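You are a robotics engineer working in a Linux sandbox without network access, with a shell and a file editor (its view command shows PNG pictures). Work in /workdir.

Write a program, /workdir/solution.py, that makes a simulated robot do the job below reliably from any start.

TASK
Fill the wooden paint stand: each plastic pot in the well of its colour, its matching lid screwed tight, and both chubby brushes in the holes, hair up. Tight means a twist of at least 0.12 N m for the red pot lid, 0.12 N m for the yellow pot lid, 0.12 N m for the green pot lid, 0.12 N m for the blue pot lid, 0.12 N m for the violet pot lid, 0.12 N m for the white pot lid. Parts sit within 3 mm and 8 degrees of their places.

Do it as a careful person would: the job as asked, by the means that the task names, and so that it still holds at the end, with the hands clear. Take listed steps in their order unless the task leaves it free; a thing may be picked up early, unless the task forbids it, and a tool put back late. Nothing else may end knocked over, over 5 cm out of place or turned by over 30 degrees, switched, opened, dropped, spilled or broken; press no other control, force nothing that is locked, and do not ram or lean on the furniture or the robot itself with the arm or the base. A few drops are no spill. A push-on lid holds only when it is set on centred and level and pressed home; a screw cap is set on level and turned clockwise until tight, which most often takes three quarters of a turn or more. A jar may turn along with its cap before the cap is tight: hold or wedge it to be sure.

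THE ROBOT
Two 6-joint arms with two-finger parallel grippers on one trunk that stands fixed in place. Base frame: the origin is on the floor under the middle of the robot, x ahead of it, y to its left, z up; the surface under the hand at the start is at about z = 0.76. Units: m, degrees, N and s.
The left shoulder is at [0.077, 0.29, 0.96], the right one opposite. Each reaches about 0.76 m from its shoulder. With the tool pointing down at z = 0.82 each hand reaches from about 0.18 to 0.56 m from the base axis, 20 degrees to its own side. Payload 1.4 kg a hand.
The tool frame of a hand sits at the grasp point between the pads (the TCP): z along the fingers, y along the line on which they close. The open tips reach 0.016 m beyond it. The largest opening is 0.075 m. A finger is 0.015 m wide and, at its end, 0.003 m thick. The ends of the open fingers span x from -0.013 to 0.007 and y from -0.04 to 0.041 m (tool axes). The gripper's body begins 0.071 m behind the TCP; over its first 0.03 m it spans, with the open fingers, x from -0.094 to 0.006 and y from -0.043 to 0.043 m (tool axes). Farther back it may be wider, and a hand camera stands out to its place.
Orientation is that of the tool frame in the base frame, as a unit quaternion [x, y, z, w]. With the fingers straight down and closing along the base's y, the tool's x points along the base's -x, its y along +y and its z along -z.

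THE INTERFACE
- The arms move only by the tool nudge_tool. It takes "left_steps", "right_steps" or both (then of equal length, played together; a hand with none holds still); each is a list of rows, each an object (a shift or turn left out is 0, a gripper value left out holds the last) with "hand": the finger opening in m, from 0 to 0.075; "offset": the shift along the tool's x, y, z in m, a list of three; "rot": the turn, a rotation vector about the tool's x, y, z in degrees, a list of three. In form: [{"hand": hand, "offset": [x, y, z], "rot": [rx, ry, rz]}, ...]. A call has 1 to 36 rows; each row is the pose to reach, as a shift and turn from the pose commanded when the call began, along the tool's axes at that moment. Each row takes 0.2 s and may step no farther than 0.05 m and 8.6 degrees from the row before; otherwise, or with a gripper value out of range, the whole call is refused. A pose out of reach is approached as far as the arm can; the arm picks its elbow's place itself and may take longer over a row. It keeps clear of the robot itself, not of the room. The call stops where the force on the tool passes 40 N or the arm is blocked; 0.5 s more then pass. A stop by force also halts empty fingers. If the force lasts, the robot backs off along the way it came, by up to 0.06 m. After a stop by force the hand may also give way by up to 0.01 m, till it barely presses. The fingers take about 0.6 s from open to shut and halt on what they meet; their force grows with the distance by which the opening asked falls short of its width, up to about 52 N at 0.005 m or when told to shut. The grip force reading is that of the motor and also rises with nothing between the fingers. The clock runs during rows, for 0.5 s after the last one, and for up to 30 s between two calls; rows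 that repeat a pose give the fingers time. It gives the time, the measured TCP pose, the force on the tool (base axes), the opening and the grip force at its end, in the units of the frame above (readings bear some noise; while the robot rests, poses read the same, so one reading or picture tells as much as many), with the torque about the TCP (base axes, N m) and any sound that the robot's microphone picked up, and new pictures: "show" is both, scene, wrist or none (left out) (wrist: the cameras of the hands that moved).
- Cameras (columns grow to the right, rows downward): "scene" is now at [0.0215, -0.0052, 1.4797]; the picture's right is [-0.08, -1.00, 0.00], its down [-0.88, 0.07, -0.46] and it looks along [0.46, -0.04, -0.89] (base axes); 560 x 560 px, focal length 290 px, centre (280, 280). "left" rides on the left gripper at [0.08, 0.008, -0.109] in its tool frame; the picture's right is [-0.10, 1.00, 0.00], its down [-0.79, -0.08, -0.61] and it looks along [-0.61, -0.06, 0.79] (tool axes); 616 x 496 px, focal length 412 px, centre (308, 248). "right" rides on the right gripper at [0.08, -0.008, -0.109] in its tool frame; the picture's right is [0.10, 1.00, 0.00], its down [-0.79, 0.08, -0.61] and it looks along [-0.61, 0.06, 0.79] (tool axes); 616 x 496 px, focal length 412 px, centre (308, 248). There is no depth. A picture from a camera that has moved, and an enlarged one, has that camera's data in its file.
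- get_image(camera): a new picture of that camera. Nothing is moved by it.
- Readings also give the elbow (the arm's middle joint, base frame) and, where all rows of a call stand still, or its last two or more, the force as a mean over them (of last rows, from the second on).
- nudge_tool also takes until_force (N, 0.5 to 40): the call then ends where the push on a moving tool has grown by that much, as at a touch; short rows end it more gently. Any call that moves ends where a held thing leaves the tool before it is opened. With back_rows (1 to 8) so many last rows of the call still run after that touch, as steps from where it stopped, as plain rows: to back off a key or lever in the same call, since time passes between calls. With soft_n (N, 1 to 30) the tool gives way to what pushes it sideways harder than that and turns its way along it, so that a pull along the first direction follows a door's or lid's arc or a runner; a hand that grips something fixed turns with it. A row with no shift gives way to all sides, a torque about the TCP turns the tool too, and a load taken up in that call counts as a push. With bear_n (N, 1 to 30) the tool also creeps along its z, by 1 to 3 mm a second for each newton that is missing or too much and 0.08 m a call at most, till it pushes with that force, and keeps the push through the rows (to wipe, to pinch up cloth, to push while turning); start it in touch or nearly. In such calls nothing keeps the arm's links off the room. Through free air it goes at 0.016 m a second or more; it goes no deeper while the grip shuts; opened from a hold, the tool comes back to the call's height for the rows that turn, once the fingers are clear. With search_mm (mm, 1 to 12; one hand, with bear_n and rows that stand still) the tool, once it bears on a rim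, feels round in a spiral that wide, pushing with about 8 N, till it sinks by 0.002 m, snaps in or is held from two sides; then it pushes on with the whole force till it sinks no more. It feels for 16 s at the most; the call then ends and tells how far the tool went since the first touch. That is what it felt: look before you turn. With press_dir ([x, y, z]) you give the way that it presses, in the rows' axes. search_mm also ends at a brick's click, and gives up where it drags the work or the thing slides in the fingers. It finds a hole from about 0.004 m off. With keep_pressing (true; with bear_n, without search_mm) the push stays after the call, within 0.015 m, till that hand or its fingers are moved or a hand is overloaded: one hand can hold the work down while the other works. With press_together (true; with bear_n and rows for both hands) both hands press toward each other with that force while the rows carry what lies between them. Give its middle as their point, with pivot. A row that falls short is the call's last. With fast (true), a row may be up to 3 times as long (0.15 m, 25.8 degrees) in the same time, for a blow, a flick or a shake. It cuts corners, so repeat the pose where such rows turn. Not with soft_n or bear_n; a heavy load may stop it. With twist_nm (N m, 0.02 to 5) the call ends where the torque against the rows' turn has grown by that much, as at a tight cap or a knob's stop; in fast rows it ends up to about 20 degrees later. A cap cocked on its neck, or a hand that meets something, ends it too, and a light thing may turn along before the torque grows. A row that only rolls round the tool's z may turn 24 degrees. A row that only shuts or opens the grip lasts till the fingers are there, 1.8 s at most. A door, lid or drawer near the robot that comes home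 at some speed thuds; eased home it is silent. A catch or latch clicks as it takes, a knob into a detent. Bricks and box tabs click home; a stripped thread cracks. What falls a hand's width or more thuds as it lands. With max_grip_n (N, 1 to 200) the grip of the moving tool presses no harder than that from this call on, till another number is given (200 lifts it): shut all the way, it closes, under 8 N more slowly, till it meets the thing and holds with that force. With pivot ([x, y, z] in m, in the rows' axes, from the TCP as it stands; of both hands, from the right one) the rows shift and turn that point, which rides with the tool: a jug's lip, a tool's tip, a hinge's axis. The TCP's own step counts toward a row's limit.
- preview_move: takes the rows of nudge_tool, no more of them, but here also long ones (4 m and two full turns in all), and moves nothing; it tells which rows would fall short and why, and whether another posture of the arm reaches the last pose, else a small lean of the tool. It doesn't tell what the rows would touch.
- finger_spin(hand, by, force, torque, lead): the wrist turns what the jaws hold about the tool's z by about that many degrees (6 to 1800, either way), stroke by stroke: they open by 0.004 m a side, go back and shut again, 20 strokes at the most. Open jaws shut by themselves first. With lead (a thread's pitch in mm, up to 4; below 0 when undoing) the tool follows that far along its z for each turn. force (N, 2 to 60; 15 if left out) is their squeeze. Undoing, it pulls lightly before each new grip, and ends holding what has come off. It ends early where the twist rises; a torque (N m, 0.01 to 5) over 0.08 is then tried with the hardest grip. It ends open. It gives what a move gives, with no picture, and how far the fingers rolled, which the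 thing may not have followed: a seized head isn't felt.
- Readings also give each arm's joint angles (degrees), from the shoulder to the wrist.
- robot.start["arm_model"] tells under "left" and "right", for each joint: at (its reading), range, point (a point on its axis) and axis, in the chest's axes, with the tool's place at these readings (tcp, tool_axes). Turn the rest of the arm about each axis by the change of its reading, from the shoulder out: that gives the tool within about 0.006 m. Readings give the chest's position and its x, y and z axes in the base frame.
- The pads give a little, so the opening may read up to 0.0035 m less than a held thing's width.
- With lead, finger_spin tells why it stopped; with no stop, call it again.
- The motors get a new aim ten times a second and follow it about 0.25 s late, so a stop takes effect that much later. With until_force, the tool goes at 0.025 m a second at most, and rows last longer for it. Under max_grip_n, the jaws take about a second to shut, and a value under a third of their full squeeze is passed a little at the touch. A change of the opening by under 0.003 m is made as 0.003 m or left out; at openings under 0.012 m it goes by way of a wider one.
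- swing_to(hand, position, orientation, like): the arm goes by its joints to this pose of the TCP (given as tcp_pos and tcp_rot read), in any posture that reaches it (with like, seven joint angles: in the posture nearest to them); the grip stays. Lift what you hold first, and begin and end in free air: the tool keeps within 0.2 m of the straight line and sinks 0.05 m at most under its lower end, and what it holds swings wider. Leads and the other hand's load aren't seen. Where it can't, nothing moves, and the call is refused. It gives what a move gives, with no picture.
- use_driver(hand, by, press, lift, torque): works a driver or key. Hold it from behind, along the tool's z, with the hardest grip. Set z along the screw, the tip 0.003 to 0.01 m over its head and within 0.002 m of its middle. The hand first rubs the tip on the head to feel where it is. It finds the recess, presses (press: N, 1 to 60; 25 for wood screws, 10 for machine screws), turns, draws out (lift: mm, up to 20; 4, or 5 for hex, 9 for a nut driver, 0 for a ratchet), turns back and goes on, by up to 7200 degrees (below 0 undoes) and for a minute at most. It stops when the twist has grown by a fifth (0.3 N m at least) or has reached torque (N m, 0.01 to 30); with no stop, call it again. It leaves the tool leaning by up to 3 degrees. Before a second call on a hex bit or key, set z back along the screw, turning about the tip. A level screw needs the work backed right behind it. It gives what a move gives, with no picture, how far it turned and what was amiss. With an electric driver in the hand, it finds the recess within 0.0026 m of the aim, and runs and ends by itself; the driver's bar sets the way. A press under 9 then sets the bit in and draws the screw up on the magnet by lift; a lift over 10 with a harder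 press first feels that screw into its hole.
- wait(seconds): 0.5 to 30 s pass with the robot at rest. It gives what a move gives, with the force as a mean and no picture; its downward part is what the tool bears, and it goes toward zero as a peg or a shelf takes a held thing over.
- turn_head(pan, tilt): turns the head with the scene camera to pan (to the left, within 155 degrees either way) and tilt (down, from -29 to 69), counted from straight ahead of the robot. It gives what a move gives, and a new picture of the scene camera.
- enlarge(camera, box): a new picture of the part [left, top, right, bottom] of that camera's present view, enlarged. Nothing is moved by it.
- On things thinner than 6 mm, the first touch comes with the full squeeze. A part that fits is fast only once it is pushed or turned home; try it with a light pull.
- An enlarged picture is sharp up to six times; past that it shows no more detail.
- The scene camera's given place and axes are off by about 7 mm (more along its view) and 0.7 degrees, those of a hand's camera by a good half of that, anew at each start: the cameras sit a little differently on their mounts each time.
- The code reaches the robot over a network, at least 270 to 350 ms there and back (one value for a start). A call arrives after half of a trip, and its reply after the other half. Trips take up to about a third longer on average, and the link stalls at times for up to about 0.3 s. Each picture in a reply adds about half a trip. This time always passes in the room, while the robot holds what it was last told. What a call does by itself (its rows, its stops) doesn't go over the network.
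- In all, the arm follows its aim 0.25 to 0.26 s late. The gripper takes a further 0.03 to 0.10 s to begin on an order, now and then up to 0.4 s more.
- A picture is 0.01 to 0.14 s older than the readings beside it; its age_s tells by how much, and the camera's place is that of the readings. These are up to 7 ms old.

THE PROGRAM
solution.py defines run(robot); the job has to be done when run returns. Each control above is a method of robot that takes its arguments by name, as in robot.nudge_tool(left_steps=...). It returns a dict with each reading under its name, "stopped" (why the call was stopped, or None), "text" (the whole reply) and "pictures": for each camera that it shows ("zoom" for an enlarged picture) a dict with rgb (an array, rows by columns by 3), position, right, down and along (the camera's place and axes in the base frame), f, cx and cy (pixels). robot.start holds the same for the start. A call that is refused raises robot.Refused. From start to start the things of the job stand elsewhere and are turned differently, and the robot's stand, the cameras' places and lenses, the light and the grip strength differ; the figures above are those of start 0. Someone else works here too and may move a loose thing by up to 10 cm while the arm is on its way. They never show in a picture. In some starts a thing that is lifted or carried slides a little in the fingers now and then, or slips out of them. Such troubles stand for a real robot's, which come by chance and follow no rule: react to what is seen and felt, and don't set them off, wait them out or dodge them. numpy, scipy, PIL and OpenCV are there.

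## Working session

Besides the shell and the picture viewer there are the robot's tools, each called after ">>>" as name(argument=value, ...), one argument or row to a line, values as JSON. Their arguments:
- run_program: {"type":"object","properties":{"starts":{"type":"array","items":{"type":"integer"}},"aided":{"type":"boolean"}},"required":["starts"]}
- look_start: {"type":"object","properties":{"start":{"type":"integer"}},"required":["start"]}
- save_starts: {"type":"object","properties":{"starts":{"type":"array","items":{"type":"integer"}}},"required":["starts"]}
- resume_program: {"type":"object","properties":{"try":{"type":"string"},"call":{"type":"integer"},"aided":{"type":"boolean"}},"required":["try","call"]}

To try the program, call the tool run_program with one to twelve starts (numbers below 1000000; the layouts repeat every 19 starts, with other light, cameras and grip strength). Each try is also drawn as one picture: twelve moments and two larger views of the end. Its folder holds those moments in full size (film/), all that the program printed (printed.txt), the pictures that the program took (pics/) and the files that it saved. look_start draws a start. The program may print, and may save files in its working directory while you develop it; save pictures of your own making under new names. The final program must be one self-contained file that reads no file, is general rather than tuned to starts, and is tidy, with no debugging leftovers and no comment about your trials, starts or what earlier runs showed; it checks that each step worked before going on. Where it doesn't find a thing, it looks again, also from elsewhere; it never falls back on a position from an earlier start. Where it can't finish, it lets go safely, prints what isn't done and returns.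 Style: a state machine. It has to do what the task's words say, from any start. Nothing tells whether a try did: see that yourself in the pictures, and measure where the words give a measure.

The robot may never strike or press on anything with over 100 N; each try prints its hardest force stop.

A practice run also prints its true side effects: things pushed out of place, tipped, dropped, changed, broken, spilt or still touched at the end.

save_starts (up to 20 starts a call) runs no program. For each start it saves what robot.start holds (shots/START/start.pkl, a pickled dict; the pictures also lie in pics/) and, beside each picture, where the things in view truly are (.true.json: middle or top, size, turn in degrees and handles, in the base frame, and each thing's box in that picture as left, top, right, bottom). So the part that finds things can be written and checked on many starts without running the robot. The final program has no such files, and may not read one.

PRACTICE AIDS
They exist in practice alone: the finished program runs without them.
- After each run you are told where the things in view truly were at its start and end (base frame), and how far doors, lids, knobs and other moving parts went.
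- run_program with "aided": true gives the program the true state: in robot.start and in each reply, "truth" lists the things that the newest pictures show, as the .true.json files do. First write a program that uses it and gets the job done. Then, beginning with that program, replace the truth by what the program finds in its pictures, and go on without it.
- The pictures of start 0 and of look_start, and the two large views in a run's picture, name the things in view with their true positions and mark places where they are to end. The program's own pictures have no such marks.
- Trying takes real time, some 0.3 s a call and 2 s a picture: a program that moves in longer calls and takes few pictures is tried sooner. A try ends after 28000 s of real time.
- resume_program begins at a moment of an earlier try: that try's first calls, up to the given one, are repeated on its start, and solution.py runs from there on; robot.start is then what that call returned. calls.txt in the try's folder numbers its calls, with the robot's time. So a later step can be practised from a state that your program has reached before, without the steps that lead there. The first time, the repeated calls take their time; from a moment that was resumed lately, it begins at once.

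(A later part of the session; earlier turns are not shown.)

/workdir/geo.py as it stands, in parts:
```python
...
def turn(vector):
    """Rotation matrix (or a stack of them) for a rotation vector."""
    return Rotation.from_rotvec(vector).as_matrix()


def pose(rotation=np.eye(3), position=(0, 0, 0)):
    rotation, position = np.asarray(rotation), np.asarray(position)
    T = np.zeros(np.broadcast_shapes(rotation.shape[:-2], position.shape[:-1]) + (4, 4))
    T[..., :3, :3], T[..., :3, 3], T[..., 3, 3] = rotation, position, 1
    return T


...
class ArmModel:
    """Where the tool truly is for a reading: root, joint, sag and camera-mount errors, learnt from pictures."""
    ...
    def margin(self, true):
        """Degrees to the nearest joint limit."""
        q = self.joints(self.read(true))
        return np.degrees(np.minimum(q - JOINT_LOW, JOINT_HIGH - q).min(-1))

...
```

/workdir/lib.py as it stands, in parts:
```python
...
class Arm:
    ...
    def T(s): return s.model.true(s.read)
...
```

>>> resume_program(
  try="009_start0",
  call=291,
  aided=true,
)

```text
start 0: the program ran to its end; ended at 489 s after 86 calls; force stops 0; side effects: lid blue is still touched; picture: runs/010_start0/film.png
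truly, at the start (base frame, m): red paint pot middle [0.444, 0.357, 0.787], turned 78.0 degrees; yellow paint pot middle [0.299, 0.411, 0.778], turned -172.0 degrees; green paint pot middle [0.281, 0.196, 0.783], turned -61.0 degrees; blue paint pot middle [0.451, 0.202, 0.787], turned 30.0 degrees; violet paint pot middle [0.378, 0.202, 0.787], turned 129.0 degrees; white paint pot middle [0.381, 0.393, 0.783], turned 105.0 degrees; chubby paintbrush middle [0.386, 0.127, 0.784], turned -90.0 degrees; chubby paintbrush middle [0.383, -0.238, 0.784], turned -89.0 degrees; red pot lid middle [0.472, -0.318, 0.774], turned -3.0 degrees; yellow pot lid middle [0.413, -0.477, 0.774], turned -79.0 degrees; green pot lid middle [0.392, -0.396, 0.774], turned -107.0 degrees; blue pot lid middle [0.414, -0.3, 0.774], turned -133.0 degrees; violet pot lid middle [0.482, -0.417, 0.772], turned 2.0 degrees; white pot lid middle [0.295, -0.483, 0.771], turned 77.0 degrees; paint pot board middle [0.385, 0.24, 0.771], turned -90.0 degrees; paint stand middle [0.415, -0.05, 0.774], turned -90.0 degrees
truly, at the end (base frame, m): red paint pot middle [0.444, 0.357, 0.787], turned 78.0 degrees; yellow paint pot middle [0.299, 0.411, 0.778], turned -172.0 degrees; green paint pot middle [0.281, 0.196, 0.783], turned -61.0 degrees; blue paint pot middle [0.282, -0.049, 0.779], turned 37.0 degrees; violet paint pot middle [0.378, 0.202, 0.787], turned 129.0 degrees; white paint pot middle [0.381, 0.393, 0.783], turned 105.0 degrees; chubby paintbrush middle [0.386, 0.127, 0.784], turned -90.0 degrees; chubby paintbrush middle [0.383, -0.238, 0.784], turned -89.0 degrees; blue pot lid middle [0.282, -0.049, 0.794], turned 66.0 degrees; paint stand middle [0.416, -0.05, 0.774],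 turned -90.0 degrees; wide flat paintbrush middle [0.563, -0.169, 0.794], turned 64.0 degrees; paint pot board middle [0.385, 0.24, 0.771], turned -90.0 degrees; mixing cup middle [0.582, -0.136, 0.775], turned -91.0 degrees; lid board middle [0.384, -0.349, 0.771], turned -89.0 degrees; violet paint jar middle [0.605, -0.067, 0.779], turned -98.0 degrees; grass painting middle [0.611, -0.051, 0.76], its own corners [[0.537, 0.053, 0.76], [0.54, -0.158, 0.76], [0.688, -0.155, 0.76], [0.687, 0.055, 0.76]], 100% lying open
11.25  -1.52   0.21 -73.31] [ 0.  -1.  22.1] Mz -0.09 j7 -0.05 pot [0.277, -0.051, 0.779] 171.0 1 lid [0.277, -0.051, 0.794] -160.0 1 rel 331.0
5 [ -6.16   0.55 -11.27  -1.33   0.94 -88.23] [-1.5 -3.9 21.4] Mz -0.14 j7 -0.18 pot [0.276, -0.048, 0.779] 156.0 0 lid [0.276, -0.048, 0.794] -175.0 0 rel 331.0
6 [  -4.89    3.33  -11.11   -0.76    1.58 -103.17] [ 0.7 -1.1 22.6] Mz -0.04 j7 0.02 pot [0.277, -0.044, 0.779] 141.0 0 lid [0.277, -0.044, 0.794] 170.0 1 rel 331.0
  grip 0.05 0.0497 0.0
open [  -3.54    2.28   -7.63   -0.33    0.45 -104.52] [-0.2  0.1 -1. ] Mz -0.02 j7 -0.02 pot [0.278, -0.045, 0.779] 139.0 0 lid [0.278, -0.045, 0.794] 169.0 0 rel 330.0
  grip 0 0.036 51.6
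shut [-0.26  1.4  -7.25  0.3  -0.04  0.39] [0.9 0.1 0.2] Mz 0.00 j7 -0.04 pot [0.281, -0.044, 0.779] 140.0 0 lid [0.281, -0.044, 0.794] 169.0 0 rel 331.0
depth 0.07
press [ -1.44   0.36 -15.51  -1.31  -1.24   0.45] [-4.8 -1.7 35. ] Mz 0.01 j7 0.18 pot [0.282, -0.044, 0.779] 140.0 1 lid [0.281, -0.044, 0.793] 169.0 1 rel 331.0
0 [  0.94  -1.35 -15.45  -1.85  -2.21 -12.89] [-4. -3. 35.] Mz -0.13 j7 0.01 pot [0.285, -0.045, 0.779] 127.0 1 lid [0.284, -0.046, 0.794] 157.0 1 rel 330.0
1 [  1.49  -3.61 -14.81  -2.03  -2.14 -27.83] [-1.9 -2.5 32.2] Mz -0.13 j7 -0.08 pot [0.286, -0.049, 0.779] 113.0 1 lid [0.286, -0.049, 0.794] 142.0 2 rel 331.0
2 [  1.11  -6.27 -14.35  -2.22  -2.14 -42.74] [-0.2 -0.8 33. ] Mz -0.19 j7 -0.19 pot [0.286, -0.051, 0.779] 98.0 1 lid [0.286, -0.051, 0.794] 127.0 2 rel 331.0
3 [ -0.39  -6.95 -15.04  -2.42  -1.5  -57.26] [ 0.  -3.3 32.6] Mz -0.15 j7 -0.19 pot [0.286, -0.054, 0.779] 83.0 1 lid [0.285, -0.054, 0.794] 112.0 1 rel 331.0
4 [ -2.26  -7.17 -14.58  -2.57  -0.82 -72.53] [ 0.  -2.5 31.1] Mz -0.14 j7 -0.15 pot [0.284, -0.055, 0.779] 67.0 1 lid [0.284, -0.055, 0.793] 97.0 1 rel 330.0
5 [ -5.13  -7.18 -15.86  -2.73  -0.35 -87.5 ] [ 0.  -3.2 33.1] Mz -0.25 j7 -0.28 pot [0.282, -0.054, 0.779] 52.0 0 lid [0.282, -0.054, 0.793] 81.0 0 rel 331.0
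6 [  -5.33   -3.91  -15.52   -2.69    0.23 -102.66] [ 0.6 -4.1 34.7] Mz -0.17 j7 -0.23 pot [0.281, -0.051, 0.779] 37.0 0 lid [0.281, -0.051, 0.793] 66.0 0 rel 331.0
  grip 0.05 0.05 0.0
open [  -2.88   -2.01  -10.81   -0.8     0.33 -104.4 ] [ 0.4  0.4 -0.7] Mz -0.05 j7 -0.04 pot [0.281, -0.049, 0.779] 37.0 0 lid [0.281, -0.049, 0.794] 66.0 0 rel 331.0
  grip 0 0.0353 51.6
shut [-0.27 -0.19 -7.92  0.11  0.09  0.05] [ 0.8 -0.1  0.5] Mz -0.02 j7 -0.05 pot [0.282, -0.049, 0.779] 37.0 0 lid [0.282, -0.049, 0.794] 66.0 0 rel 331.0
```

```bash
cd /workdir; cat $(ls -d runs/*_start0 | tail -1)/printed.txt | cut -c1-190 | head -22
```

```text
  grip 0.05 0.0497 0.0
  grip 0 0.036 51.9
shut [-0.56  0.9  -5.94 -0.03 -0.17  0.64] [-1.2  0.   0.5] Mz 0.01 j7 0.06 pot [0.39, -0.027, 0.795] -11.0 1 lid [0.39, -0.027, 0.81] 18.0 1 rel 331.0
up [-1.65  0.38 28.19 -0.35  0.21  0.73] [ 0.5 -0.1 -1.7] Mz -0.00 j7 -0.02 pot [0.389, -0.028, 0.828] -11.0 2 lid [0.389, -0.027, 0.843] 18.0 2 rel 331.0
down [-0.47  0.62 -4.16 -0.02 -0.12 -0.1 ] [0.  0.1 0.6] Mz 0.01 j7 0.01 pot [0.282, -0.049, 0.783] -12.0 1 lid [0.283, -0.048, 0.797] 17.0 1 rel 331.0
depth 0.03
press [-0.19  0.65 -9.5  -0.41 -0.74 -0.49] [-3.9 -2.4 16.1] Mz -0.01 j7 0.16 pot [0.282, -0.049, 0.779] -12.0 1 lid [0.282, -0.048, 0.794] 17.0 1 rel 331.0
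0 [ -1.36   0.03  -9.43  -0.56  -1.18 -14.42] [-1.3 -1.1 17.6] Mz -0.04 j7 0.01 pot [0.281, -0.049, 0.779] -26.0 1 lid [0.281, -0.048, 0.794] 4.0 1 rel 330.0
1 [ -1.72   0.58  -9.61  -0.11  -0.85 -29.54] [-2.8 -1.7 14.1] Mz -0.07 j7 0.05 pot [0.28, -0.048, 0.779] -41.0 0 lid [0.28, -0.048, 0.794] -12.0 0 rel 331.0
2 [ -1.46  -0.12  -9.68  -0.09  -0.97 -44.  ] [ 0.  -0.6 11.1] Mz -0.07 j7 -0.07 pot [0.28, -0.049, 0.779] -55.0 0 lid [0.28, -0.049, 0.794] -26.0 0 rel 331.0
3 [ -1.28  -0.77  -9.51  -0.1   -1.   -59.21] [-0.8 -0.4 11. ] Mz -0.06 j7 -0.02 pot [0.28, -0.049, 0.779] -70.0 0 lid [0.28, -0.049, 0.794] -41.0 0 rel 331.0
4 [ -0.71   0.33  -9.24  -0.13  -0.64 -74.12] [ 0.9 -0.1 13. ] Mz -0.11 j7 -0.10 pot [0.28, -0.049, 0.779] -85.0 0 lid [0.28, -0.049, 0.794] -56.0 0 rel 331.0
5 [ -1.43   0.75  -9.36  -0.23  -0.61 -88.66] [ 0.4 -2.8 12.2] Mz -0.13 j7 -0.20 pot [0.28, -0.048, 0.779] -100.0 0 lid [0.28, -0.048, 0.794] -71.0 0 rel 331.0
6 [   0.03    0.73   -9.24    0.38   -0.52 -104.03] [ 1.1 -0.7 14.7] Mz -0.06 j7 -0.04 pot [0.281, -0.047, 0.779] -115.0 1 lid [0.281, -0.047, 0.794] -86.0 1 rel 331.0
  grip 0.05 0.05 0.0
open [  -1.39   -0.29   -7.59   -0.09   -0.35 -104.84] [0.  0.  0.7] Mz -0.05 j7 -0.05 pot [0.28, -0.047, 0.779] -116.0 0 lid [0.28, -0.047, 0.794] -87.0 0 rel 331.0
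  grip 0 0.0356 52.5
shut [ 0.32  0.82 -7.85  0.12  0.1   0.3 ] [-0.1  0.6  0.2] Mz 0.00 j7 0.00 pot [0.282, -0.046, 0.779] -116.0 0 lid [0.282, -0.046, 0.794] -87.0 0 rel 331.0
depth 0.05
press [ -0.54   1.66 -11.37  -0.25  -0.69   0.08] [-2.2 -0.5 23.2] Mz 0.04 j7 0.10 pot [0.282, -0.046, 0.779] -116.0 1 lid [0.282, -0.046, 0.794] -87.0 1 rel 331.0
0 [ -0.08  -0.29 -11.39  -0.92  -1.46 -13.51] [-2.4 -1.9 22. ] Mz -0.09 j7 0.01 pot [0.283, -0.048, 0.779] -129.0 2 lid [0.282, -0.047, 0.794] -100.0 2 rel 331.0
1 [ -0.42  -1.75 -11.19  -1.17  -0.91 -28.62] [-0.1 -0.9 22.2] Mz -0.11 j7 -0.10 pot [0.282, -0.05, 0.779] -145.0 1 lid [0.282, -0.05, 0.794] -115.0 1 rel 330.0
```

```bash
cd /workdir && ls && cat build.sh && cat geo.py
```

```text
build.sh
cal.pkl
exp.py
geo.py
kin.py
lib.py
m1.py
m2.py
m3.py
m4.py
m5.py
m6.py
old
pics
runs
sheet.py
shots
solution.py
start0
v
vis.py
#!/bin/bash
# usage: build.sh files...  -> solution.py
cat "$@" | grep -v -E "^from (geo|lib|vis|see|hand|plan|job) import" > solution.py
import cv2
import numpy as np
from scipy.optimize import least_squares
from scipy.spatial.transform import Rotation

# ---------------------------------------------------------------- geometry

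X, Y, Z = np.eye(3)
DOWN = np.diag([-1.0, 1.0, -1.0])


def unit(v):
    return v / np.maximum(np.linalg.norm(v, axis=-1, keepdims=True), 1e-12)


def norm(v):
    return np.linalg.norm(v, axis=-1)


def turn(vector):
    """Rotation matrix (or a stack of them) for a rotation vector."""
    return Rotation.from_rotvec(vector).as_matrix()


def pose(rotation=np.eye(3), position=(0, 0, 0)):
    rotation, position = np.asarray(rotation), np.asarray(position)
    T = np.zeros(np.broadcast_shapes(rotation.shape[:-2], position.shape[:-1]) + (4, 4))
    T[..., :3, :3], T[..., :3, 3], T[..., 3, 3] = rotation, position, 1
    return T


def shift(position):
    return pose(position=position)


def inv(T):
    return np.linalg.inv(T)


def apply(T, points):
    return np.asarray(points) @ T[:3, :3].T + T[:3, 3]


def twist(x):
    """Pose for a shift and a rotation vector."""
    return pose(turn(x[3:6]), x[:3])


def untwist(T):
    return np.concatenate([T[..., :3, 3], Rotation.from_matrix(T[..., :3, :3]).as_rotvec()], -1)


def about(point, vector):
    """Motion that turns by a rotation vector about a point."""
    return shift(point) @ pose(turn(vector)) @ shift(-np.asarray(point))


def angle(a, b):
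    return np.degrees(np.arccos(np.clip((unit(a) * unit(b)).sum(-1), -1, 1)))


def swing(a, b):
    """Smallest rotation vector that takes direction a to direction b."""
    return unit(np.cross(a, b)) * np.radians(angle(a, b))


def along(axis, position):
    """A pose at a position whose z is the given axis."""
    helper = X if abs(unit(axis)[0]) < 0.9 else Y
    y = unit(np.cross(axis, helper))
    return pose(np.array([np.cross(y, unit(axis)), y, unit(axis)]).T, position)


def between(A, B, parts):
    """Poses on the straight way from A to B."""
    step = untwist(inv(A) @ B)
    return np.array([A @ twist(step * part) for part in parts])


def ramp(x, zero, one):
    return np.clip((x - zero) / (one - zero), 0, 1)


# ---------------------------------------------------------------- arm model

SHOULDER_OUT, UPPER_ARM, FOREARM, WRIST = 0.02, 0.264, 0.2523, 0.0739
FOREARM_BEND = np.radians(13.76)
WRIST_TO_TCP = np.array([0.044, 0, 0.1664])
JOINT_LOW = np.radians([-140, -88, 14, -88, -88, -118])
JOINT_HIGH = np.radians([140, 118, 175, 88, 88, 118])


def links(q):
    """Elbow, wrist and tool for joint angles, seen from the arm's root."""
    q = np.asarray(q)[..., None]
    yaw = turn(q[..., 0, :] * Z)
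    upper, fore, hand = (yaw @ turn(a * Y) for a in (
        q[..., 1, :], q[..., 1, :] + q[..., 2, :] - FOREARM_BEND, q[..., 1:4, 0].sum(-1)[..., None]))
    elbow = SHOULDER_OUT * yaw[..., 0] + UPPER_ARM * upper[..., 2]
    wrist = elbow + FOREARM * fore[..., 2]
    tool = hand @ turn(q[..., 4, :] * X) @ turn(q[..., 5, :] * Z)
    return elbow, wrist, pose(tool, wrist + WRIST * hand[..., 2] + tool @ WRIST_TO_TCP)


def joint_angles(T):
    """Joint angles for a tool pose seen from the arm's root; the elbow is up."""
    centre = T[..., :3, 3] - T[..., :3, :3] @ WRIST_TO_TCP
    yaw = np.arctan2(centre[..., 1], centre[..., 0])
    R = turn(-yaw[..., None] * Z) @ T[..., :3, :3]
    pitch = np.arctan2(R[..., 0, 2], R[..., 2, 2]) % (2 * np.pi)
    side = -np.arcsin(np.clip(R[..., 1, 2], -1, 1))
    roll = np.arctan2(R[..., 1, 0], R[..., 1, 1])
    out = norm(centre[..., :2]) - SHOULDER_OUT - WRIST * np.sin(pitch)
    up = centre[..., 2] - WRIST * np.cos(pitch)
    bend = np.arccos(np.clip((out**2 + up**2 - UPPER_ARM**2 - FOREARM**2) / (2 * UPPER_ARM * FOREARM), -1, 1))
    lift = np.arctan2(out, up) - np.arctan2(FOREARM * np.sin(bend), UPPER_ARM + FOREARM * np.cos(bend))
    elbow = bend + FOREARM_BEND
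    return np.stack([yaw, lift, elbow, pitch - lift - elbow, side, roll], -1)


class ArmModel:
    """Where the tool truly is for a reading: root, joint, sag and camera-mount errors, learnt from pictures."""

    MEAN = np.r_[np.zeros(12), np.radians([0.03, 0.05, 0.4, 0.4]), np.zeros(6)]
    SPREAD = np.r_[[0.008] * 3, np.radians([1, 1, 1, 0.7, 1.2, 1.5, 2.5, 2.5, 2.5]),
                   np.radians([0.05, 0.15, 0.3, 0.4]), [0.004] * 3, np.radians([0.35] * 3)]

    def __init__(self, root, mount):
        self.root, self.nominal_mount = shift(root), mount
        self.errors = self.MEAN.copy()
        self.sightings = []
        self.mount_seen = None

    def mount(self, errors=None):
        return self.nominal_mount @ twist((self.errors if errors is None else errors)[16:])

    def joints(self, read):
        return joint_angles(inv(self.root) @ read)

    def true(self, read, errors=None):
        errors = self.errors if errors is None else errors
        q = self.joints(read)
        elbow, wrist, tool = links(q)
        hand = tool[..., :3, 3] + tool[..., :3, :3] @ [-0.04, 0, -0.11]
        radial = turn(q[..., :1] * Z)[..., 0]
        e, w, h = ((p * radial).sum(-1) for p in (elbow, wrist, hand))
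        sideways = -np.cross(radial, hand)[..., 2] * np.cos(q[..., 1:4].sum(-1))
        load = np.stack([11 * e + 13 * w + 11 * h, 13 * (w - e) + 11 * (h - e), 11 * (h - w), 7 * sideways], -1)
        bent = q + errors[6:12]
        bent[..., 1:5] += load * errors[12:16]
        return self.root @ twist(errors[:6]) @ links(bent)[2] @ inv(tool) @ inv(self.root) @ read

    def read(self, true):
        """The reading at which the tool has this true pose."""
        read = np.array(true)
        for _ in range(6):
            read = read @ inv(self.true(read)) @ true
        return read

    def margin(self, true):
        """Degrees to the nearest joint limit."""
        q = self.joints(self.read(true))
        return np.degrees(np.minimum(q - JOINT_LOW, JOINT_HIGH - q).min(-1))

    def learn(self, read, camera):
        """Adds a picture's true camera pose and refits the errors."""
        self.sightings.append((read, camera))
        self.refit()

    def refit(self):
        reads, cameras = (np.array(a) for a in zip(*self.sightings))
        weight = 1 / np.r_[[0.0006] * 3, np.radians([0.12] * 3)]

        def misfit(errors):
            seen = self.nominal_mount @ inv(cameras) @ self.true(reads, errors) @ self.mount(errors) @ inv(self.nominal_mount)
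            parts = [(untwist(seen) * weight).ravel(), (errors - self.MEAN) / self.SPREAD]
            if self.mount_seen is not None:
                parts.append((apply(inv(self.mount(errors)), [0, 0, 0]) - self.mount_seen) / 0.0002)
            return np.concatenate(parts)

        self.errors = least_squares(misfit, self.errors, x_scale=self.SPREAD, loss='soft_l1', f_scale=3, max_nfev=8).x
```

```bash
cd /workdir && cat vis.py && cat lib.py && cat exp.py && cat sheet.py
```

```text
from geo import *
import cv2
HUES={'red':358,'yellow':47,'green':142,'blue':222,'violet':260}
COLOURS=list(HUES)+['white']
WELLS={'red':(.045,.087),'green':(.045,.022),'violet':(.045,-.043),'yellow':(-.026,.087),'blue':(-.026,.022),'white':(-.026,-.043)}
HOLES=[(.04,-.1),(-.03,-.1)]
class View:
    def __init__(s,p):
        s.rgb=p['rgb'].astype(np.float32)/255
        s.C=pose(Rotation.from_matrix(np.array([p['right'],p['down'],p['along']]).T).as_matrix(),p['position'])
        s.f=p['f']; s.c=np.array([p['cx'],p['cy']])-.5
        s.hsv=cv2.cvtColor(cv2.GaussianBlur(s.rgb,(0,0),.8),cv2.COLOR_RGB2HSV); s.maps={}
    def like(s,name):
        if name not in s.maps:
            h,sat,v=cv2.split(s.hsv)
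            near=lambda a,lo,hi: ramp(np.abs((h-a+180)%360-180),hi,lo)
            if name=='white': m=ramp(sat,.24,.14)*ramp(v,.3,.42)
            elif name=='yellow': m=near(48,8,13)*ramp(sat,.55,.68)*ramp(v,.2,.3)
            elif name=='wood': m=near(35,12,20)*ramp(sat,.18,.26)*ramp(sat,.72,.62)*ramp(v,.1,.2)
            elif name=='table': m=near(196,8,14)*ramp(sat,.55,.75)
            else: m=near(HUES[name],10,17)*ramp(sat,.3,.48)*ramp(v,.1,.18)
            s.maps[name]=m.astype(np.float32)
        return s.maps[name]
    def pix(s,Pc): return Pc[...,:2]/Pc[...,2:]*s.f+s.c
    def sample(s,img,uv):
        uv=uv.astype(np.float32); return cv2.remap(img,uv[...,0],uv[...,1],cv2.INTER_LINEAR,borderMode=cv2.BORDER_REPLICATE)
    def inside(s,uv,m=2): return (uv[...,0]>m)&(uv[...,1]>m)&(uv[...,0]<s.rgb.shape[1]-1-m)&(uv[...,1]<s.rgb.shape[0]-1-m)
def circle(r,z=0,c=(0,0),n=48):
    a=np.arange(n)*2*np.pi/n; N=np.c_[np.cos(a),np.sin(a),0*a]; return N*r+[c[0],c[1],z],N
def find_edges(v,uv,n,reach,img,img2=None):
    t=np.arange(-reach-4,reach+4.1,1.); pts=uv[:,None]+n[:,None]*t[None,:,None]
    a=v.sample(img,pts); b=1-a if img2 is None else v.sample(img2,pts)
    k=np.arange(4,len(t)-4)
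    sc=(a[:,k-2]+a[:,k-3])*(b[:,k+2]+b[:,k+3])/4+.1*(a[:,k-1]-a[:,k+1])
    j=(sc*(1-.3*(t[k]/(reach+1))**2)).argmax(1); i=np.arange(len(uv)); q=sc[i,j]; t0=t[k][j]
    u=np.arange(-2.5,2.6,.5)
    for _ in range(2):
        pr=v.sample(v.rgb,uv[:,None]+n[:,None]*(t0[:,None]+u)[...,None])
        g=(np.diff(pr,axis=1)**2).sum(2)+1e-9; t0=t0+(g*(u[1:]-.25)).sum(1)/g.sum(1)
    return t0,np.where(v.inside(uv+n*t0[:,None],4),q,0)
def fit_stand(v,X,reaches=(14,8,4,3,2),wells=WELLS,rad=.025):
    "X: stand top in camera frame"
    cs=[circle(rad,0,wells[c]) for c in COLOURS]; P=np.vstack([c[0] for c in cs]); N=np.vstack([c[1] for c in cs]); Tn=np.cross([0,0,1],N)
    for reach in reaches:
        uv=v.pix(apply(X,P)); d=v.pix(apply(X,P+1e-4*Tn))-uv; n=np.c_[d[:,1],-d[:,0]]; n/=np.linalg.norm(n,axis=1)[:,None]
        n*=np.sign(((v.pix(apply(X,P+1e-4*N))-uv)*n).sum(1))[:,None]
        e=[find_edges(v,uv[i*48:i*48+48],n[i*48:i*48+48],reach,v.like(c),v.like('wood')) for i,c in enumerate(COLOURS)]
        t=np.concatenate([a for a,b in e]); ok=np.concatenate([b for a,b in e])>.4
        obs=uv+n*t[:,None]
        if ok.sum()<40: return None
        for it in range(4):
            f=lambda x:((v.pix(apply(X@twist(x),P))-obs)*n).sum(1)[ok]
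            r=f(np.zeros(6)); J=np.array([(f(np.eye(6)[i]*1e-5)-r)/1e-5 for i in range(6)]).T
            w=1/(1+(r/max(.3,reach/5))**2)
            X=X@twist(-np.linalg.solve(J.T@(J*w[:,None])+np.eye(6),J.T@(w*r)))
    return X,ok.sum(),np.median(np.abs(r)),(P[ok],obs[ok],n[ok])
def stand_from_blobs(v,X0):
    pts={}
    for c in HUES:
        m=(v.like(c)>.5).astype(np.uint8); k,lab,st,cen=cv2.connectedComponentsWithStats(m)
        pc=apply(X0,[*WELLS[c],0]); uv=v.pix(pc); r=.025*v.f/pc[2]
        best=[i for i in range(1,k) if np.linalg.norm(cen[i]-uv)<1.8*r and st[i,4]>.5*r*r*.6]
        if best: i=max(best,key=lambda i:st[i,4]); pts[c]=(st[i,:2]+st[i,2:4]/2-uv,st[i,4]/r/r)
    if not pts: return X0
    d=np.median([p[0] for p in pts.values()],0)
    return pose(turn([-d[1]/v.f,d[0]/v.f,0]),[0,0,0])@X0
from geo import *
from vis import *
import pickle,time
np.set_printoptions(precision=2,suppress=True,linewidth=170)
def tcp(r,side): return pose(Rotation.from_quat(r[side+'_tcp_rot']).as_matrix(),r[side+'_tcp_pos'])
def orient(yaw=0,lean=0,lean_dir=0):
    a=np.radians(lean_dir)
    return turn(np.radians(lean)*np.array([np.sin(a),-np.cos(a),0]))@turn([0,0,np.radians(yaw)])@DOWN
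LOG=[]; TR={}
class Arm:
    def __init__(s,robot,side):
        s.robot=robot; s.side=side; s.last=robot.start; s.aim=s.read; s.sign=1 if side=='left' else -1
        M=twist(np.array([.08,.0077,-.110,-.496,-.5476,1.6006] if side=='left' else [.0801,-.0079,-.1092,-.533,-.484,1.415]))
        s.model=ArmModel([.06,.3*s.sign,.96],M)
    @property
    def read(s): return tcp(s.last,s.side)
    @property
    def T(s): return s.model.true(s.read)
    @property
    def F(s): return np.array(s.last[s.side+'_force'])
    @property
    def M(s): return np.array(s.last[s.side+'_moment'])
    def note(s,tag,r):
        if s.side+'_tcp_pos' in r: s.last=r
        for t in r.get('truth',[]): TR[t['name']]=t
        extra=[l for l in r['text'].split('\n') if not any(k in l for k in('time:','_tcp_','_force:','_moment','_grip','_joint','_elbow','chest','head pan','taken','its own','allow a turn','mean force'))]
        if extra or r['stopped']: print('   ',tag,r['stopped'],extra)
        LOG.append((tag,s.side,s.T,s.last,r,s.model.mount())); return r
    def swing(s,T,tag='swing'):
        T=s.model.read(T)
        r=s.robot.swing_to(hand=s.side,position=T[:3,3].tolist(),orientation=Rotation.from_matrix(T[:3,:3]).as_quat().tolist()); s.aim=T; return s.note(tag,r)
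    def rows(s,path):
        rd=s.model.read(np.array(path)); x=untwist(inv(s.aim)@rd); s.aim=rd[-1]
        return [{'offset':a[:3].tolist(),'rot':np.degrees(a[3:]).tolist()} for a in x]
    def path(s,path,tag='move',hand=None,**kw):
        rows=s.rows(path)
        if hand is not None: rows[0]['hand']=hand
        r=s.note(tag,s.robot.nudge_tool(**{s.side+'_steps':rows},**kw))
        if r['stopped'] or 'out of reach' in r['text']: s.aim=s.read
        return r
    def move(s,T,tag='move',step=0.03,hold=0,**kw):
        A=s.model.true(s.aim); x=untwist(inv(A)@T)
        n=max(1,int(np.ceil(max(norm(x[:3])/step,np.degrees(norm(x[3:]))/7.5))))
        return s.path(between(A,T,np.minimum(1,np.arange(1,n+1+hold)/n)),tag,**kw)
    def err(s,T): 
        return np.r_[(s.T[:3,3]-T[:3,3])*1e3,np.degrees(untwist(s.T@inv(T))[3:])]
    def settle(s,T,n=4,tol=.4,quiet=False):
        for i in range(n):
            e=s.err(T)
            if not quiet: print('  settle',i,e)
            if norm(e[:3])<tol: return
            s.aim=s.read; s.move(T)
        if not quiet: print('  settle end',s.err(T))
    def grip(s,w,**kw):
        r=s.note('grip',s.robot.nudge_tool(**{s.side+'_steps':[{'hand':w},{'hand':w}]},**kw)); print('  grip',w,r[s.side+'_grip_width'],r[s.side+'_gripper_force']); return r
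    def look(s,tag='look'): return s.note(tag,s.robot.get_image(camera=s.side))
    def cal(s,S):
        v=View(s.look('cal')['pictures'][s.side]); C=s.T@s.model.mount()
        f=fit_stand(v,stand_from_blobs(v,inv(C)@S))
        if f is None or f[1]<100: print('cal fail'); return
        s.model.learn(s.read,S@inv(f[0]))
    def calibrate(s,S):
        c=S[:3,3]; az=np.degrees(np.arctan2(c[1]-.3*s.sign,c[0]-.06))
        for yaw,lean,ld,h in [(0,0,0,.16),(70,15,az+60,.13),(0,25,az,.1),(-70,15,az-60,.13),(0,15,az+90,.08),(20,15,az-90,.08)]:
            R=orient(az+yaw,lean,ld); look=R@unit(np.array([-.3,0,.95])); cam=c+[0,.02,0]-look*(h+.11)/-look[2]
            T=pose(R,cam-R@[.08,0,-.109])
            while s.model.margin(T)<4: T[:2,3]+=.01*unit(s.model.root[:2,3]-T[:2,3])
            s.move(T,hold=1); s.cal(S)
        print(s.side,'errors',s.model.errors[:3]*1e3,np.degrees(s.model.errors[3:16]),s.model.errors[16:19]*1e3)
def tr(*names):
    for n in names: t=TR[n]; print('   truth',n,t['centre'],'yaw',t['yaw'],'tilt',t['tilt'],{a:b for a,b in t.items() if a not in ('name','centre','size','yaw','tilt','foot_top_z','box')})
def save(): pickle.dump(LOG,open('log.pkl','wb'))
def setup(robot):
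    for t in robot.start['truth']: TR[t['name']]=t
    A={s:Arm(robot,s) for s in ('left','right')}
    for a in A.values(): a.park=pose(DOWN,[.25,.5*a.sign,.98]); a.swing(a.park)
    A['left'].note('head',robot.turn_head(pan=0,tilt=60))
    S=shift([*TR['paint stand']['centre'][:2],.788])
    for a in A.values(): a.calibrate(S); a.move(a.park,step=.045)
    return A['left'],A['right'],S
def resume(robot):
    for t in robot.start.get('truth',[]): TR[t['name']]=t
    if 'left_tcp_pos' not in robot.start: robot.start=robot.wait(seconds=.5)
    A={s:Arm(robot,s) for s in ('left','right')}
    for s,e in {'left':([-0.36,-3.34,-2.03],[0.67,-0.25,-0.37,-0.18,-0.69,-0.24,0.22,-2.18,1.36,0.02,0.04,0.47,0.44],[3.43,-4.14,6.83]),'right':([16.22,-1.67,2.48],[-1.08,-1.32,0.52,0.25,1.1,0.25,2.93,2.03,-0.28,-0.03,0.09,0.48,0.24],[3.94,-0.76,4.75])}.items():
        A[s].model.errors=np.r_[np.array(e[0])/1e3,np.radians(e[1]),np.array(e[2])/1e3,0,0,0]; A[s].park=pose(DOWN,[.25,.5*A[s].sign,.98])
    return A['left'],A['right'],shift([.415,-.05,.788])
from lib import *
def run(robot):
  try:
    L,R,S=resume(robot)
    well=apply(S,[*WELLS['blue'],0])
    W=pose(orient(40+70),well+[0,0,-.015+.038+.019])
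    R.aim=R.model.read(shift([0,0,-.09])@W@pose(turn(Z*np.radians(140))))
    def j7(a):
        T=a.read; return (a.M+np.cross(T[:3,0]*.044,a.F))@T[:3,2]
    def st(k):
        R.note('z',robot.enlarge(camera='right',box=[250,150,350,250])); a,b=TR['blue paint pot'],TR['blue pot lid']
        print(k,R.err(W),R.F,'Mz %.2f j7 %.2f'%(R.M@R.read[:3,2],j7(R)),'pot',a['centre'],a['yaw'],a['tilt'],'lid',b['centre'],b['yaw'],b['tilt'],'rel',(a['yaw']-b['yaw'])%360)
    R.move(shift([0,0,-.008])@W@pose(turn(Z*np.radians(140))))
    R.grip(.05); B=shift([0,0,-.008])@W
    R.path([B@pose(turn(Z*np.radians(a))) for a in range(133,-1,-7)]); R.settle(B,n=2,quiet=True); R.grip(0); st('shut')
    R.move(shift([0,0,.03])@W); st('up')
    W=pose(orient(40+70),[.28,-.05,.76+.038+.019-.002])
    R.move(shift([0,0,.04])@W); R.move(shift([0,0,-.004])@W,step=.01); R.settle(shift([0,0,-.004])@W,n=2,quiet=True); st('down')
    for depth in (.03,.05,.07):
        print('depth',depth)
        B=shift([0,0,-depth])@W; R.move(B,step=.01); st('press')
        for k in range(7):
            R.path([B@pose(turn(Z*np.radians(15*k+a))) for a in(5,10,15)]); st(k)
        R.move(shift([0,0,-.008])@W@pose(turn(Z*np.radians(105))))
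        R.grip(.05); st('open')
        B=shift([0,0,-.008])@W
        R.path([B@pose(turn(Z*np.radians(a))) for a in range(98,-1,-7)]); R.settle(B,n=2,quiet=True); R.grip(0); st('shut')
  finally: save()
import sys,cv2,numpy as np,glob,os
# usage: sheet.py run cols scale crop(l,t,r,b or -) name...
run=glob.glob(f'runs/{sys.argv[1]}_*')[0]; cols=int(sys.argv[2]); sc=float(sys.argv[3]); crop=sys.argv[4]
ims=[]
for n in sys.argv[5:]:
    for f in sorted(glob.glob(f'{run}/pics/{n}*.png')) or sorted(glob.glob(f'{run}/{n}*.png')):
        im=cv2.imread(f)
        if crop!='-': l,t,r,b=map(int,crop.split(',')); im=im[t:b,l:r]
        im=cv2.resize(im,None,fx=sc,fy=sc,interpolation=cv2.INTER_AREA if sc<1 else cv2.INTER_CUBIC); cv2.putText(im,os.path.basename(f)[:-4],(3,14),0,.45,(0,255,255),1); ims.append(im)
h=max(i.shape[0] for i in ims); w=max(i.shape[1] for i in ims)
ims=[np.pad(i,((0,h-i.shape[0]),(0,w-i.shape[1]),(0,0))) for i in ims]
while len(ims)%cols: ims.append(ims[0]*0)
cv2.imwrite('v/a.png',np.vstack([np.hstack(ims[i:i+cols]) for i in range(0,len(ims),cols)]))
```

View /workdir/start0/pics/000_scene.png

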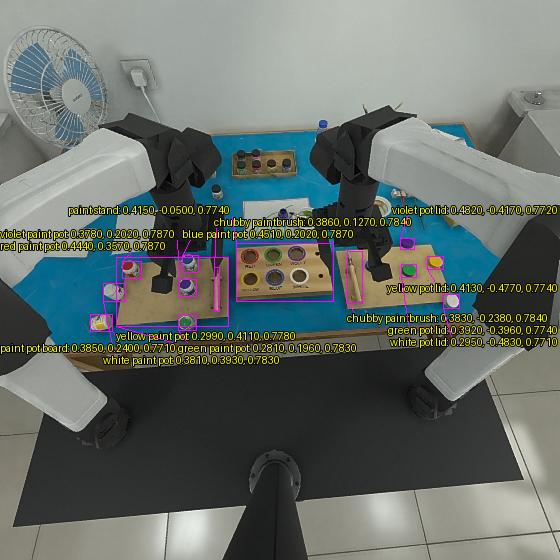

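```bash
cd /workdir && ls runs runs/010* && tail -5 runs/010*/calls.txt && ls shots/0 shots/0/pics && cat shots/0/pics/*scene.true.json | head -c 3000
```

```text
runs:
002_start1
003_start0
004_start0
004_start3
005_start0
006_start0
007_start0
008_start0
009_start0
010_start0

runs/010_start0:
calls.txt
film
film.png
log.pkl
pics
printed.txt
solution.py
373 484.5 s nudge_tool
374 485.6 s nudge_tool
375 486.6 s nudge_tool
376 488.6 s nudge_tool
377 489.0 s enlarge
shots/0:
pics
start.pkl

shots/0/pics:
000_left.json
000_left.png
000_left.true.json
000_right.json
000_right.png
000_right.true.json
000_scene.json
000_scene.png
000_scene.true.json
{"time_s": 0.0, "things": [{"name": "red paint pot", "centre": [0.444, 0.357, 0.787], "size": [0.036, 0.036, 0.038], "yaw": 78.0, "tilt": 0, "foot_top_z": [0.768, 0.806], "box": [122, 261, 141, 278]}, {"name": "yellow paint pot", "centre": [0.299, 0.411, 0.778], "size": [0.036, 0.036, 0.038], "yaw": -172.0, "tilt": 90, "foot_top_z": [0.753, 0.803], "box": [90, 314, 112, 331]}, {"name": "green paint pot", "centre": [0.281, 0.196, 0.783], "size": [0.036, 0.036, 0.038], "yaw": -61.0, "tilt": 20, "foot_top_z": [0.757, 0.809], "box": [178, 315, 196, 330]}, {"name": "blue paint pot", "centre": [0.451, 0.202, 0.787], "size": [0.036, 0.036, 0.038], "yaw": 30.0, "tilt": 0, "foot_top_z": [0.768, 0.806], "box": [182, 255, 198, 272]}, {"name": "violet paint pot", "centre": [0.378, 0.202, 0.787], "size": [0.036, 0.036, 0.038], "yaw": 129.0, "tilt": 0, "foot_top_z": [0.768, 0.806], "box": [179, 279, 196, 296]}, {"name": "white paint pot", "centre": [0.381, 0.393, 0.783], "size": [0.036, 0.036, 0.038], "yaw": 105.0, "tilt": 20, "foot_top_z": [0.758, 0.809], "box": [103, 283, 125, 301]}, {"name": "chubby paintbrush", "centre": [0.386, 0.127, 0.784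], "size": [0.012, 0.012, 0.156], "yaw": -90.0, "tilt": 90, "foot_top_z": [0.777, 0.791], "box": [214, 267, 219, 311]}, {"name": "chubby paintbrush", "centre": [0.383, -0.238, 0.784], "size": [0.012, 0.012, 0.156], "yaw": -89.0, "tilt": 90, "foot_top_z": [0.777, 0.791], "box": [347, 251, 362, 303]}, {"name": "red pot lid", "centre": [0.472, -0.318, 0.774], "size": [0.037, 0.037, 0.012], "yaw": -3.0, "tilt": 0, "foot_top_z": [0.768, 0.78]}, {"name": "yellow pot lid", "centre": [0.413, -0.477, 0.774], "size": [0.037, 0.037, 0.012], "yaw": -79.0, "tilt": 0, "foot_top_z": [0.768, 0.78], "box": [427, 256, 443, 269]}, {"name": "green pot lid", "centre": [0.392, -0.396, 0.774], "size": [0.037, 0.037, 0.012], "yaw": -107.0, "tilt": 0, "foot_top_z": [0.768, 0.78], "box": [401, 264, 416, 277]}, {"name": "blue pot lid", "centre": [0.414, -0.3, 0.774], "size": [0.037, 0.037, 0.012], "yaw": -133.0, "tilt": 0, "foot_top_z": [0.768, 0.78]}, {"name": "violet pot lid", "centre": [0.482, -0.417, 0.772], "size": [0.037, 0.037, 0.012], "yaw": 2.0, "tilt": 19, "foot_top_z": [0.76, 0.784], "box": [400, 238, 414, 249]}, {"name": "white pot lid", "centre": [0.295, -0.483, 0.771], "size": [0.037, 0.037, 0.012], "yaw": 77.0, "tilt": 18, "foot_top_z": [0.757, 0.785], "box": [443, 294, 459, 308]}, {"name": "paint pot board", "centre": [0.385, 0.24, 0.771], "size": [0.28, 0.18, 0.022], "yaw": -90.0, "tilt": 0, "foot_top_z": [0.76, 0.782], "box": [116, 257, 228, 326]}, {"name": "paint stand", "centre": [0.415, -0.05, 0.774], "size": [0.25, 0.15, 0.029], "yaw": -90.0, "tilt": 0, "foot_top_z": [0.76, 0.789], "box": [236, 243, 333, 301]}]}
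```

```bash
cd /workdir && cat > t1.py <<'E'
from lib import *
L=ArmModel([.06,.3,.96],np.eye(4)); R=ArmModel([.06,-.3,.96],np.eye(4))
for p in ([.35,0,.95],[.4,0,.95],[.42,0,.92],[.38,0,1.0],[.45,0,.95]):
  for A,sg in ((R,1),(L,-1)):
    rolls=np.arange(-180,180,15)
    # tool x up at roll 0
    Ts=np.array([pose(np.array([Z,np.cross(sg*Y,Z),sg*Y]).T@turn(Z*np.radians(r)),np.array(p)-sg*Y*.0225) for r in rolls])
    print(p,sg,A.margin(Ts).round().astype(int))
print(rolls)
E
python t1.py
```

```text
[0.35, 0, 0.95] 1 [ 15  16  16  15  14  12   9   7  -2 -17 -32 -47 -62 -47 -32 -17  -9  -6  -3   1   5   8  11  14]
[0.35, 0, 0.95] -1 [ 15  14  11   8   5   1  -3  -6  -9 -17 -32 -47 -62 -47 -32 -17  -2   7   9  12  14  15  16  16]
[0.4, 0, 0.95] 1 [ 16  16  15  15  14  14  14  13  -2 -17 -32 -47 -62 -47 -32 -17  -2   1   4   7  10  14  16  17]
[0.4, 0, 0.95] -1 [ 16  17  16  14  10   7   4   1  -2 -17 -32 -47 -62 -47 -32 -17  -2  13  14  14  14  15  15  16]
[0.42, 0, 0.92] 1 [ 15  15  14  14  14  13  13  13  -2 -17 -32 -47 -62 -47 -32 -17  -3  -2   0   3   6   9  12  14]
[0.42, 0, 0.92] -1 [ 15  14  12   9   6   3   0  -2  -3 -17 -32 -47 -62 -47 -32 -17  -2  13  13  13  14  14  14  15]
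[0.38, 0, 1.0] 1 [ 17  17  16  16  15  15  15  13  -2 -17 -32 -47 -62 -47 -32 -17  -2  12  16  19  20  19  18  18]
[0.38, 0, 1.0] -1 [ 17  18  18  19  20  19  16  12  -2 -17 -32 -47 -62 -47 -32 -17  -2  13  15  15  15  16  16  17]
[0.45, 0, 0.95] 1 [ 14  13  13  13  13  12  12  12  -2 -17 -32 -47 -62 -47 -32 -17  -2   9  11  14  16  15  15  14]
[0.45, 0, 0.95] -1 [ 14  14  15  15  16  14  11   9  -2 -17 -32 -47 -62 -47 -32 -17  -2  12  12  12  13  13  13  13]
[-180 -165 -150 -135 -120 -105  -90  -75  -60  -45  -30  -15    0   15   30   45   60   75   90  105  120  135  150  165]
```

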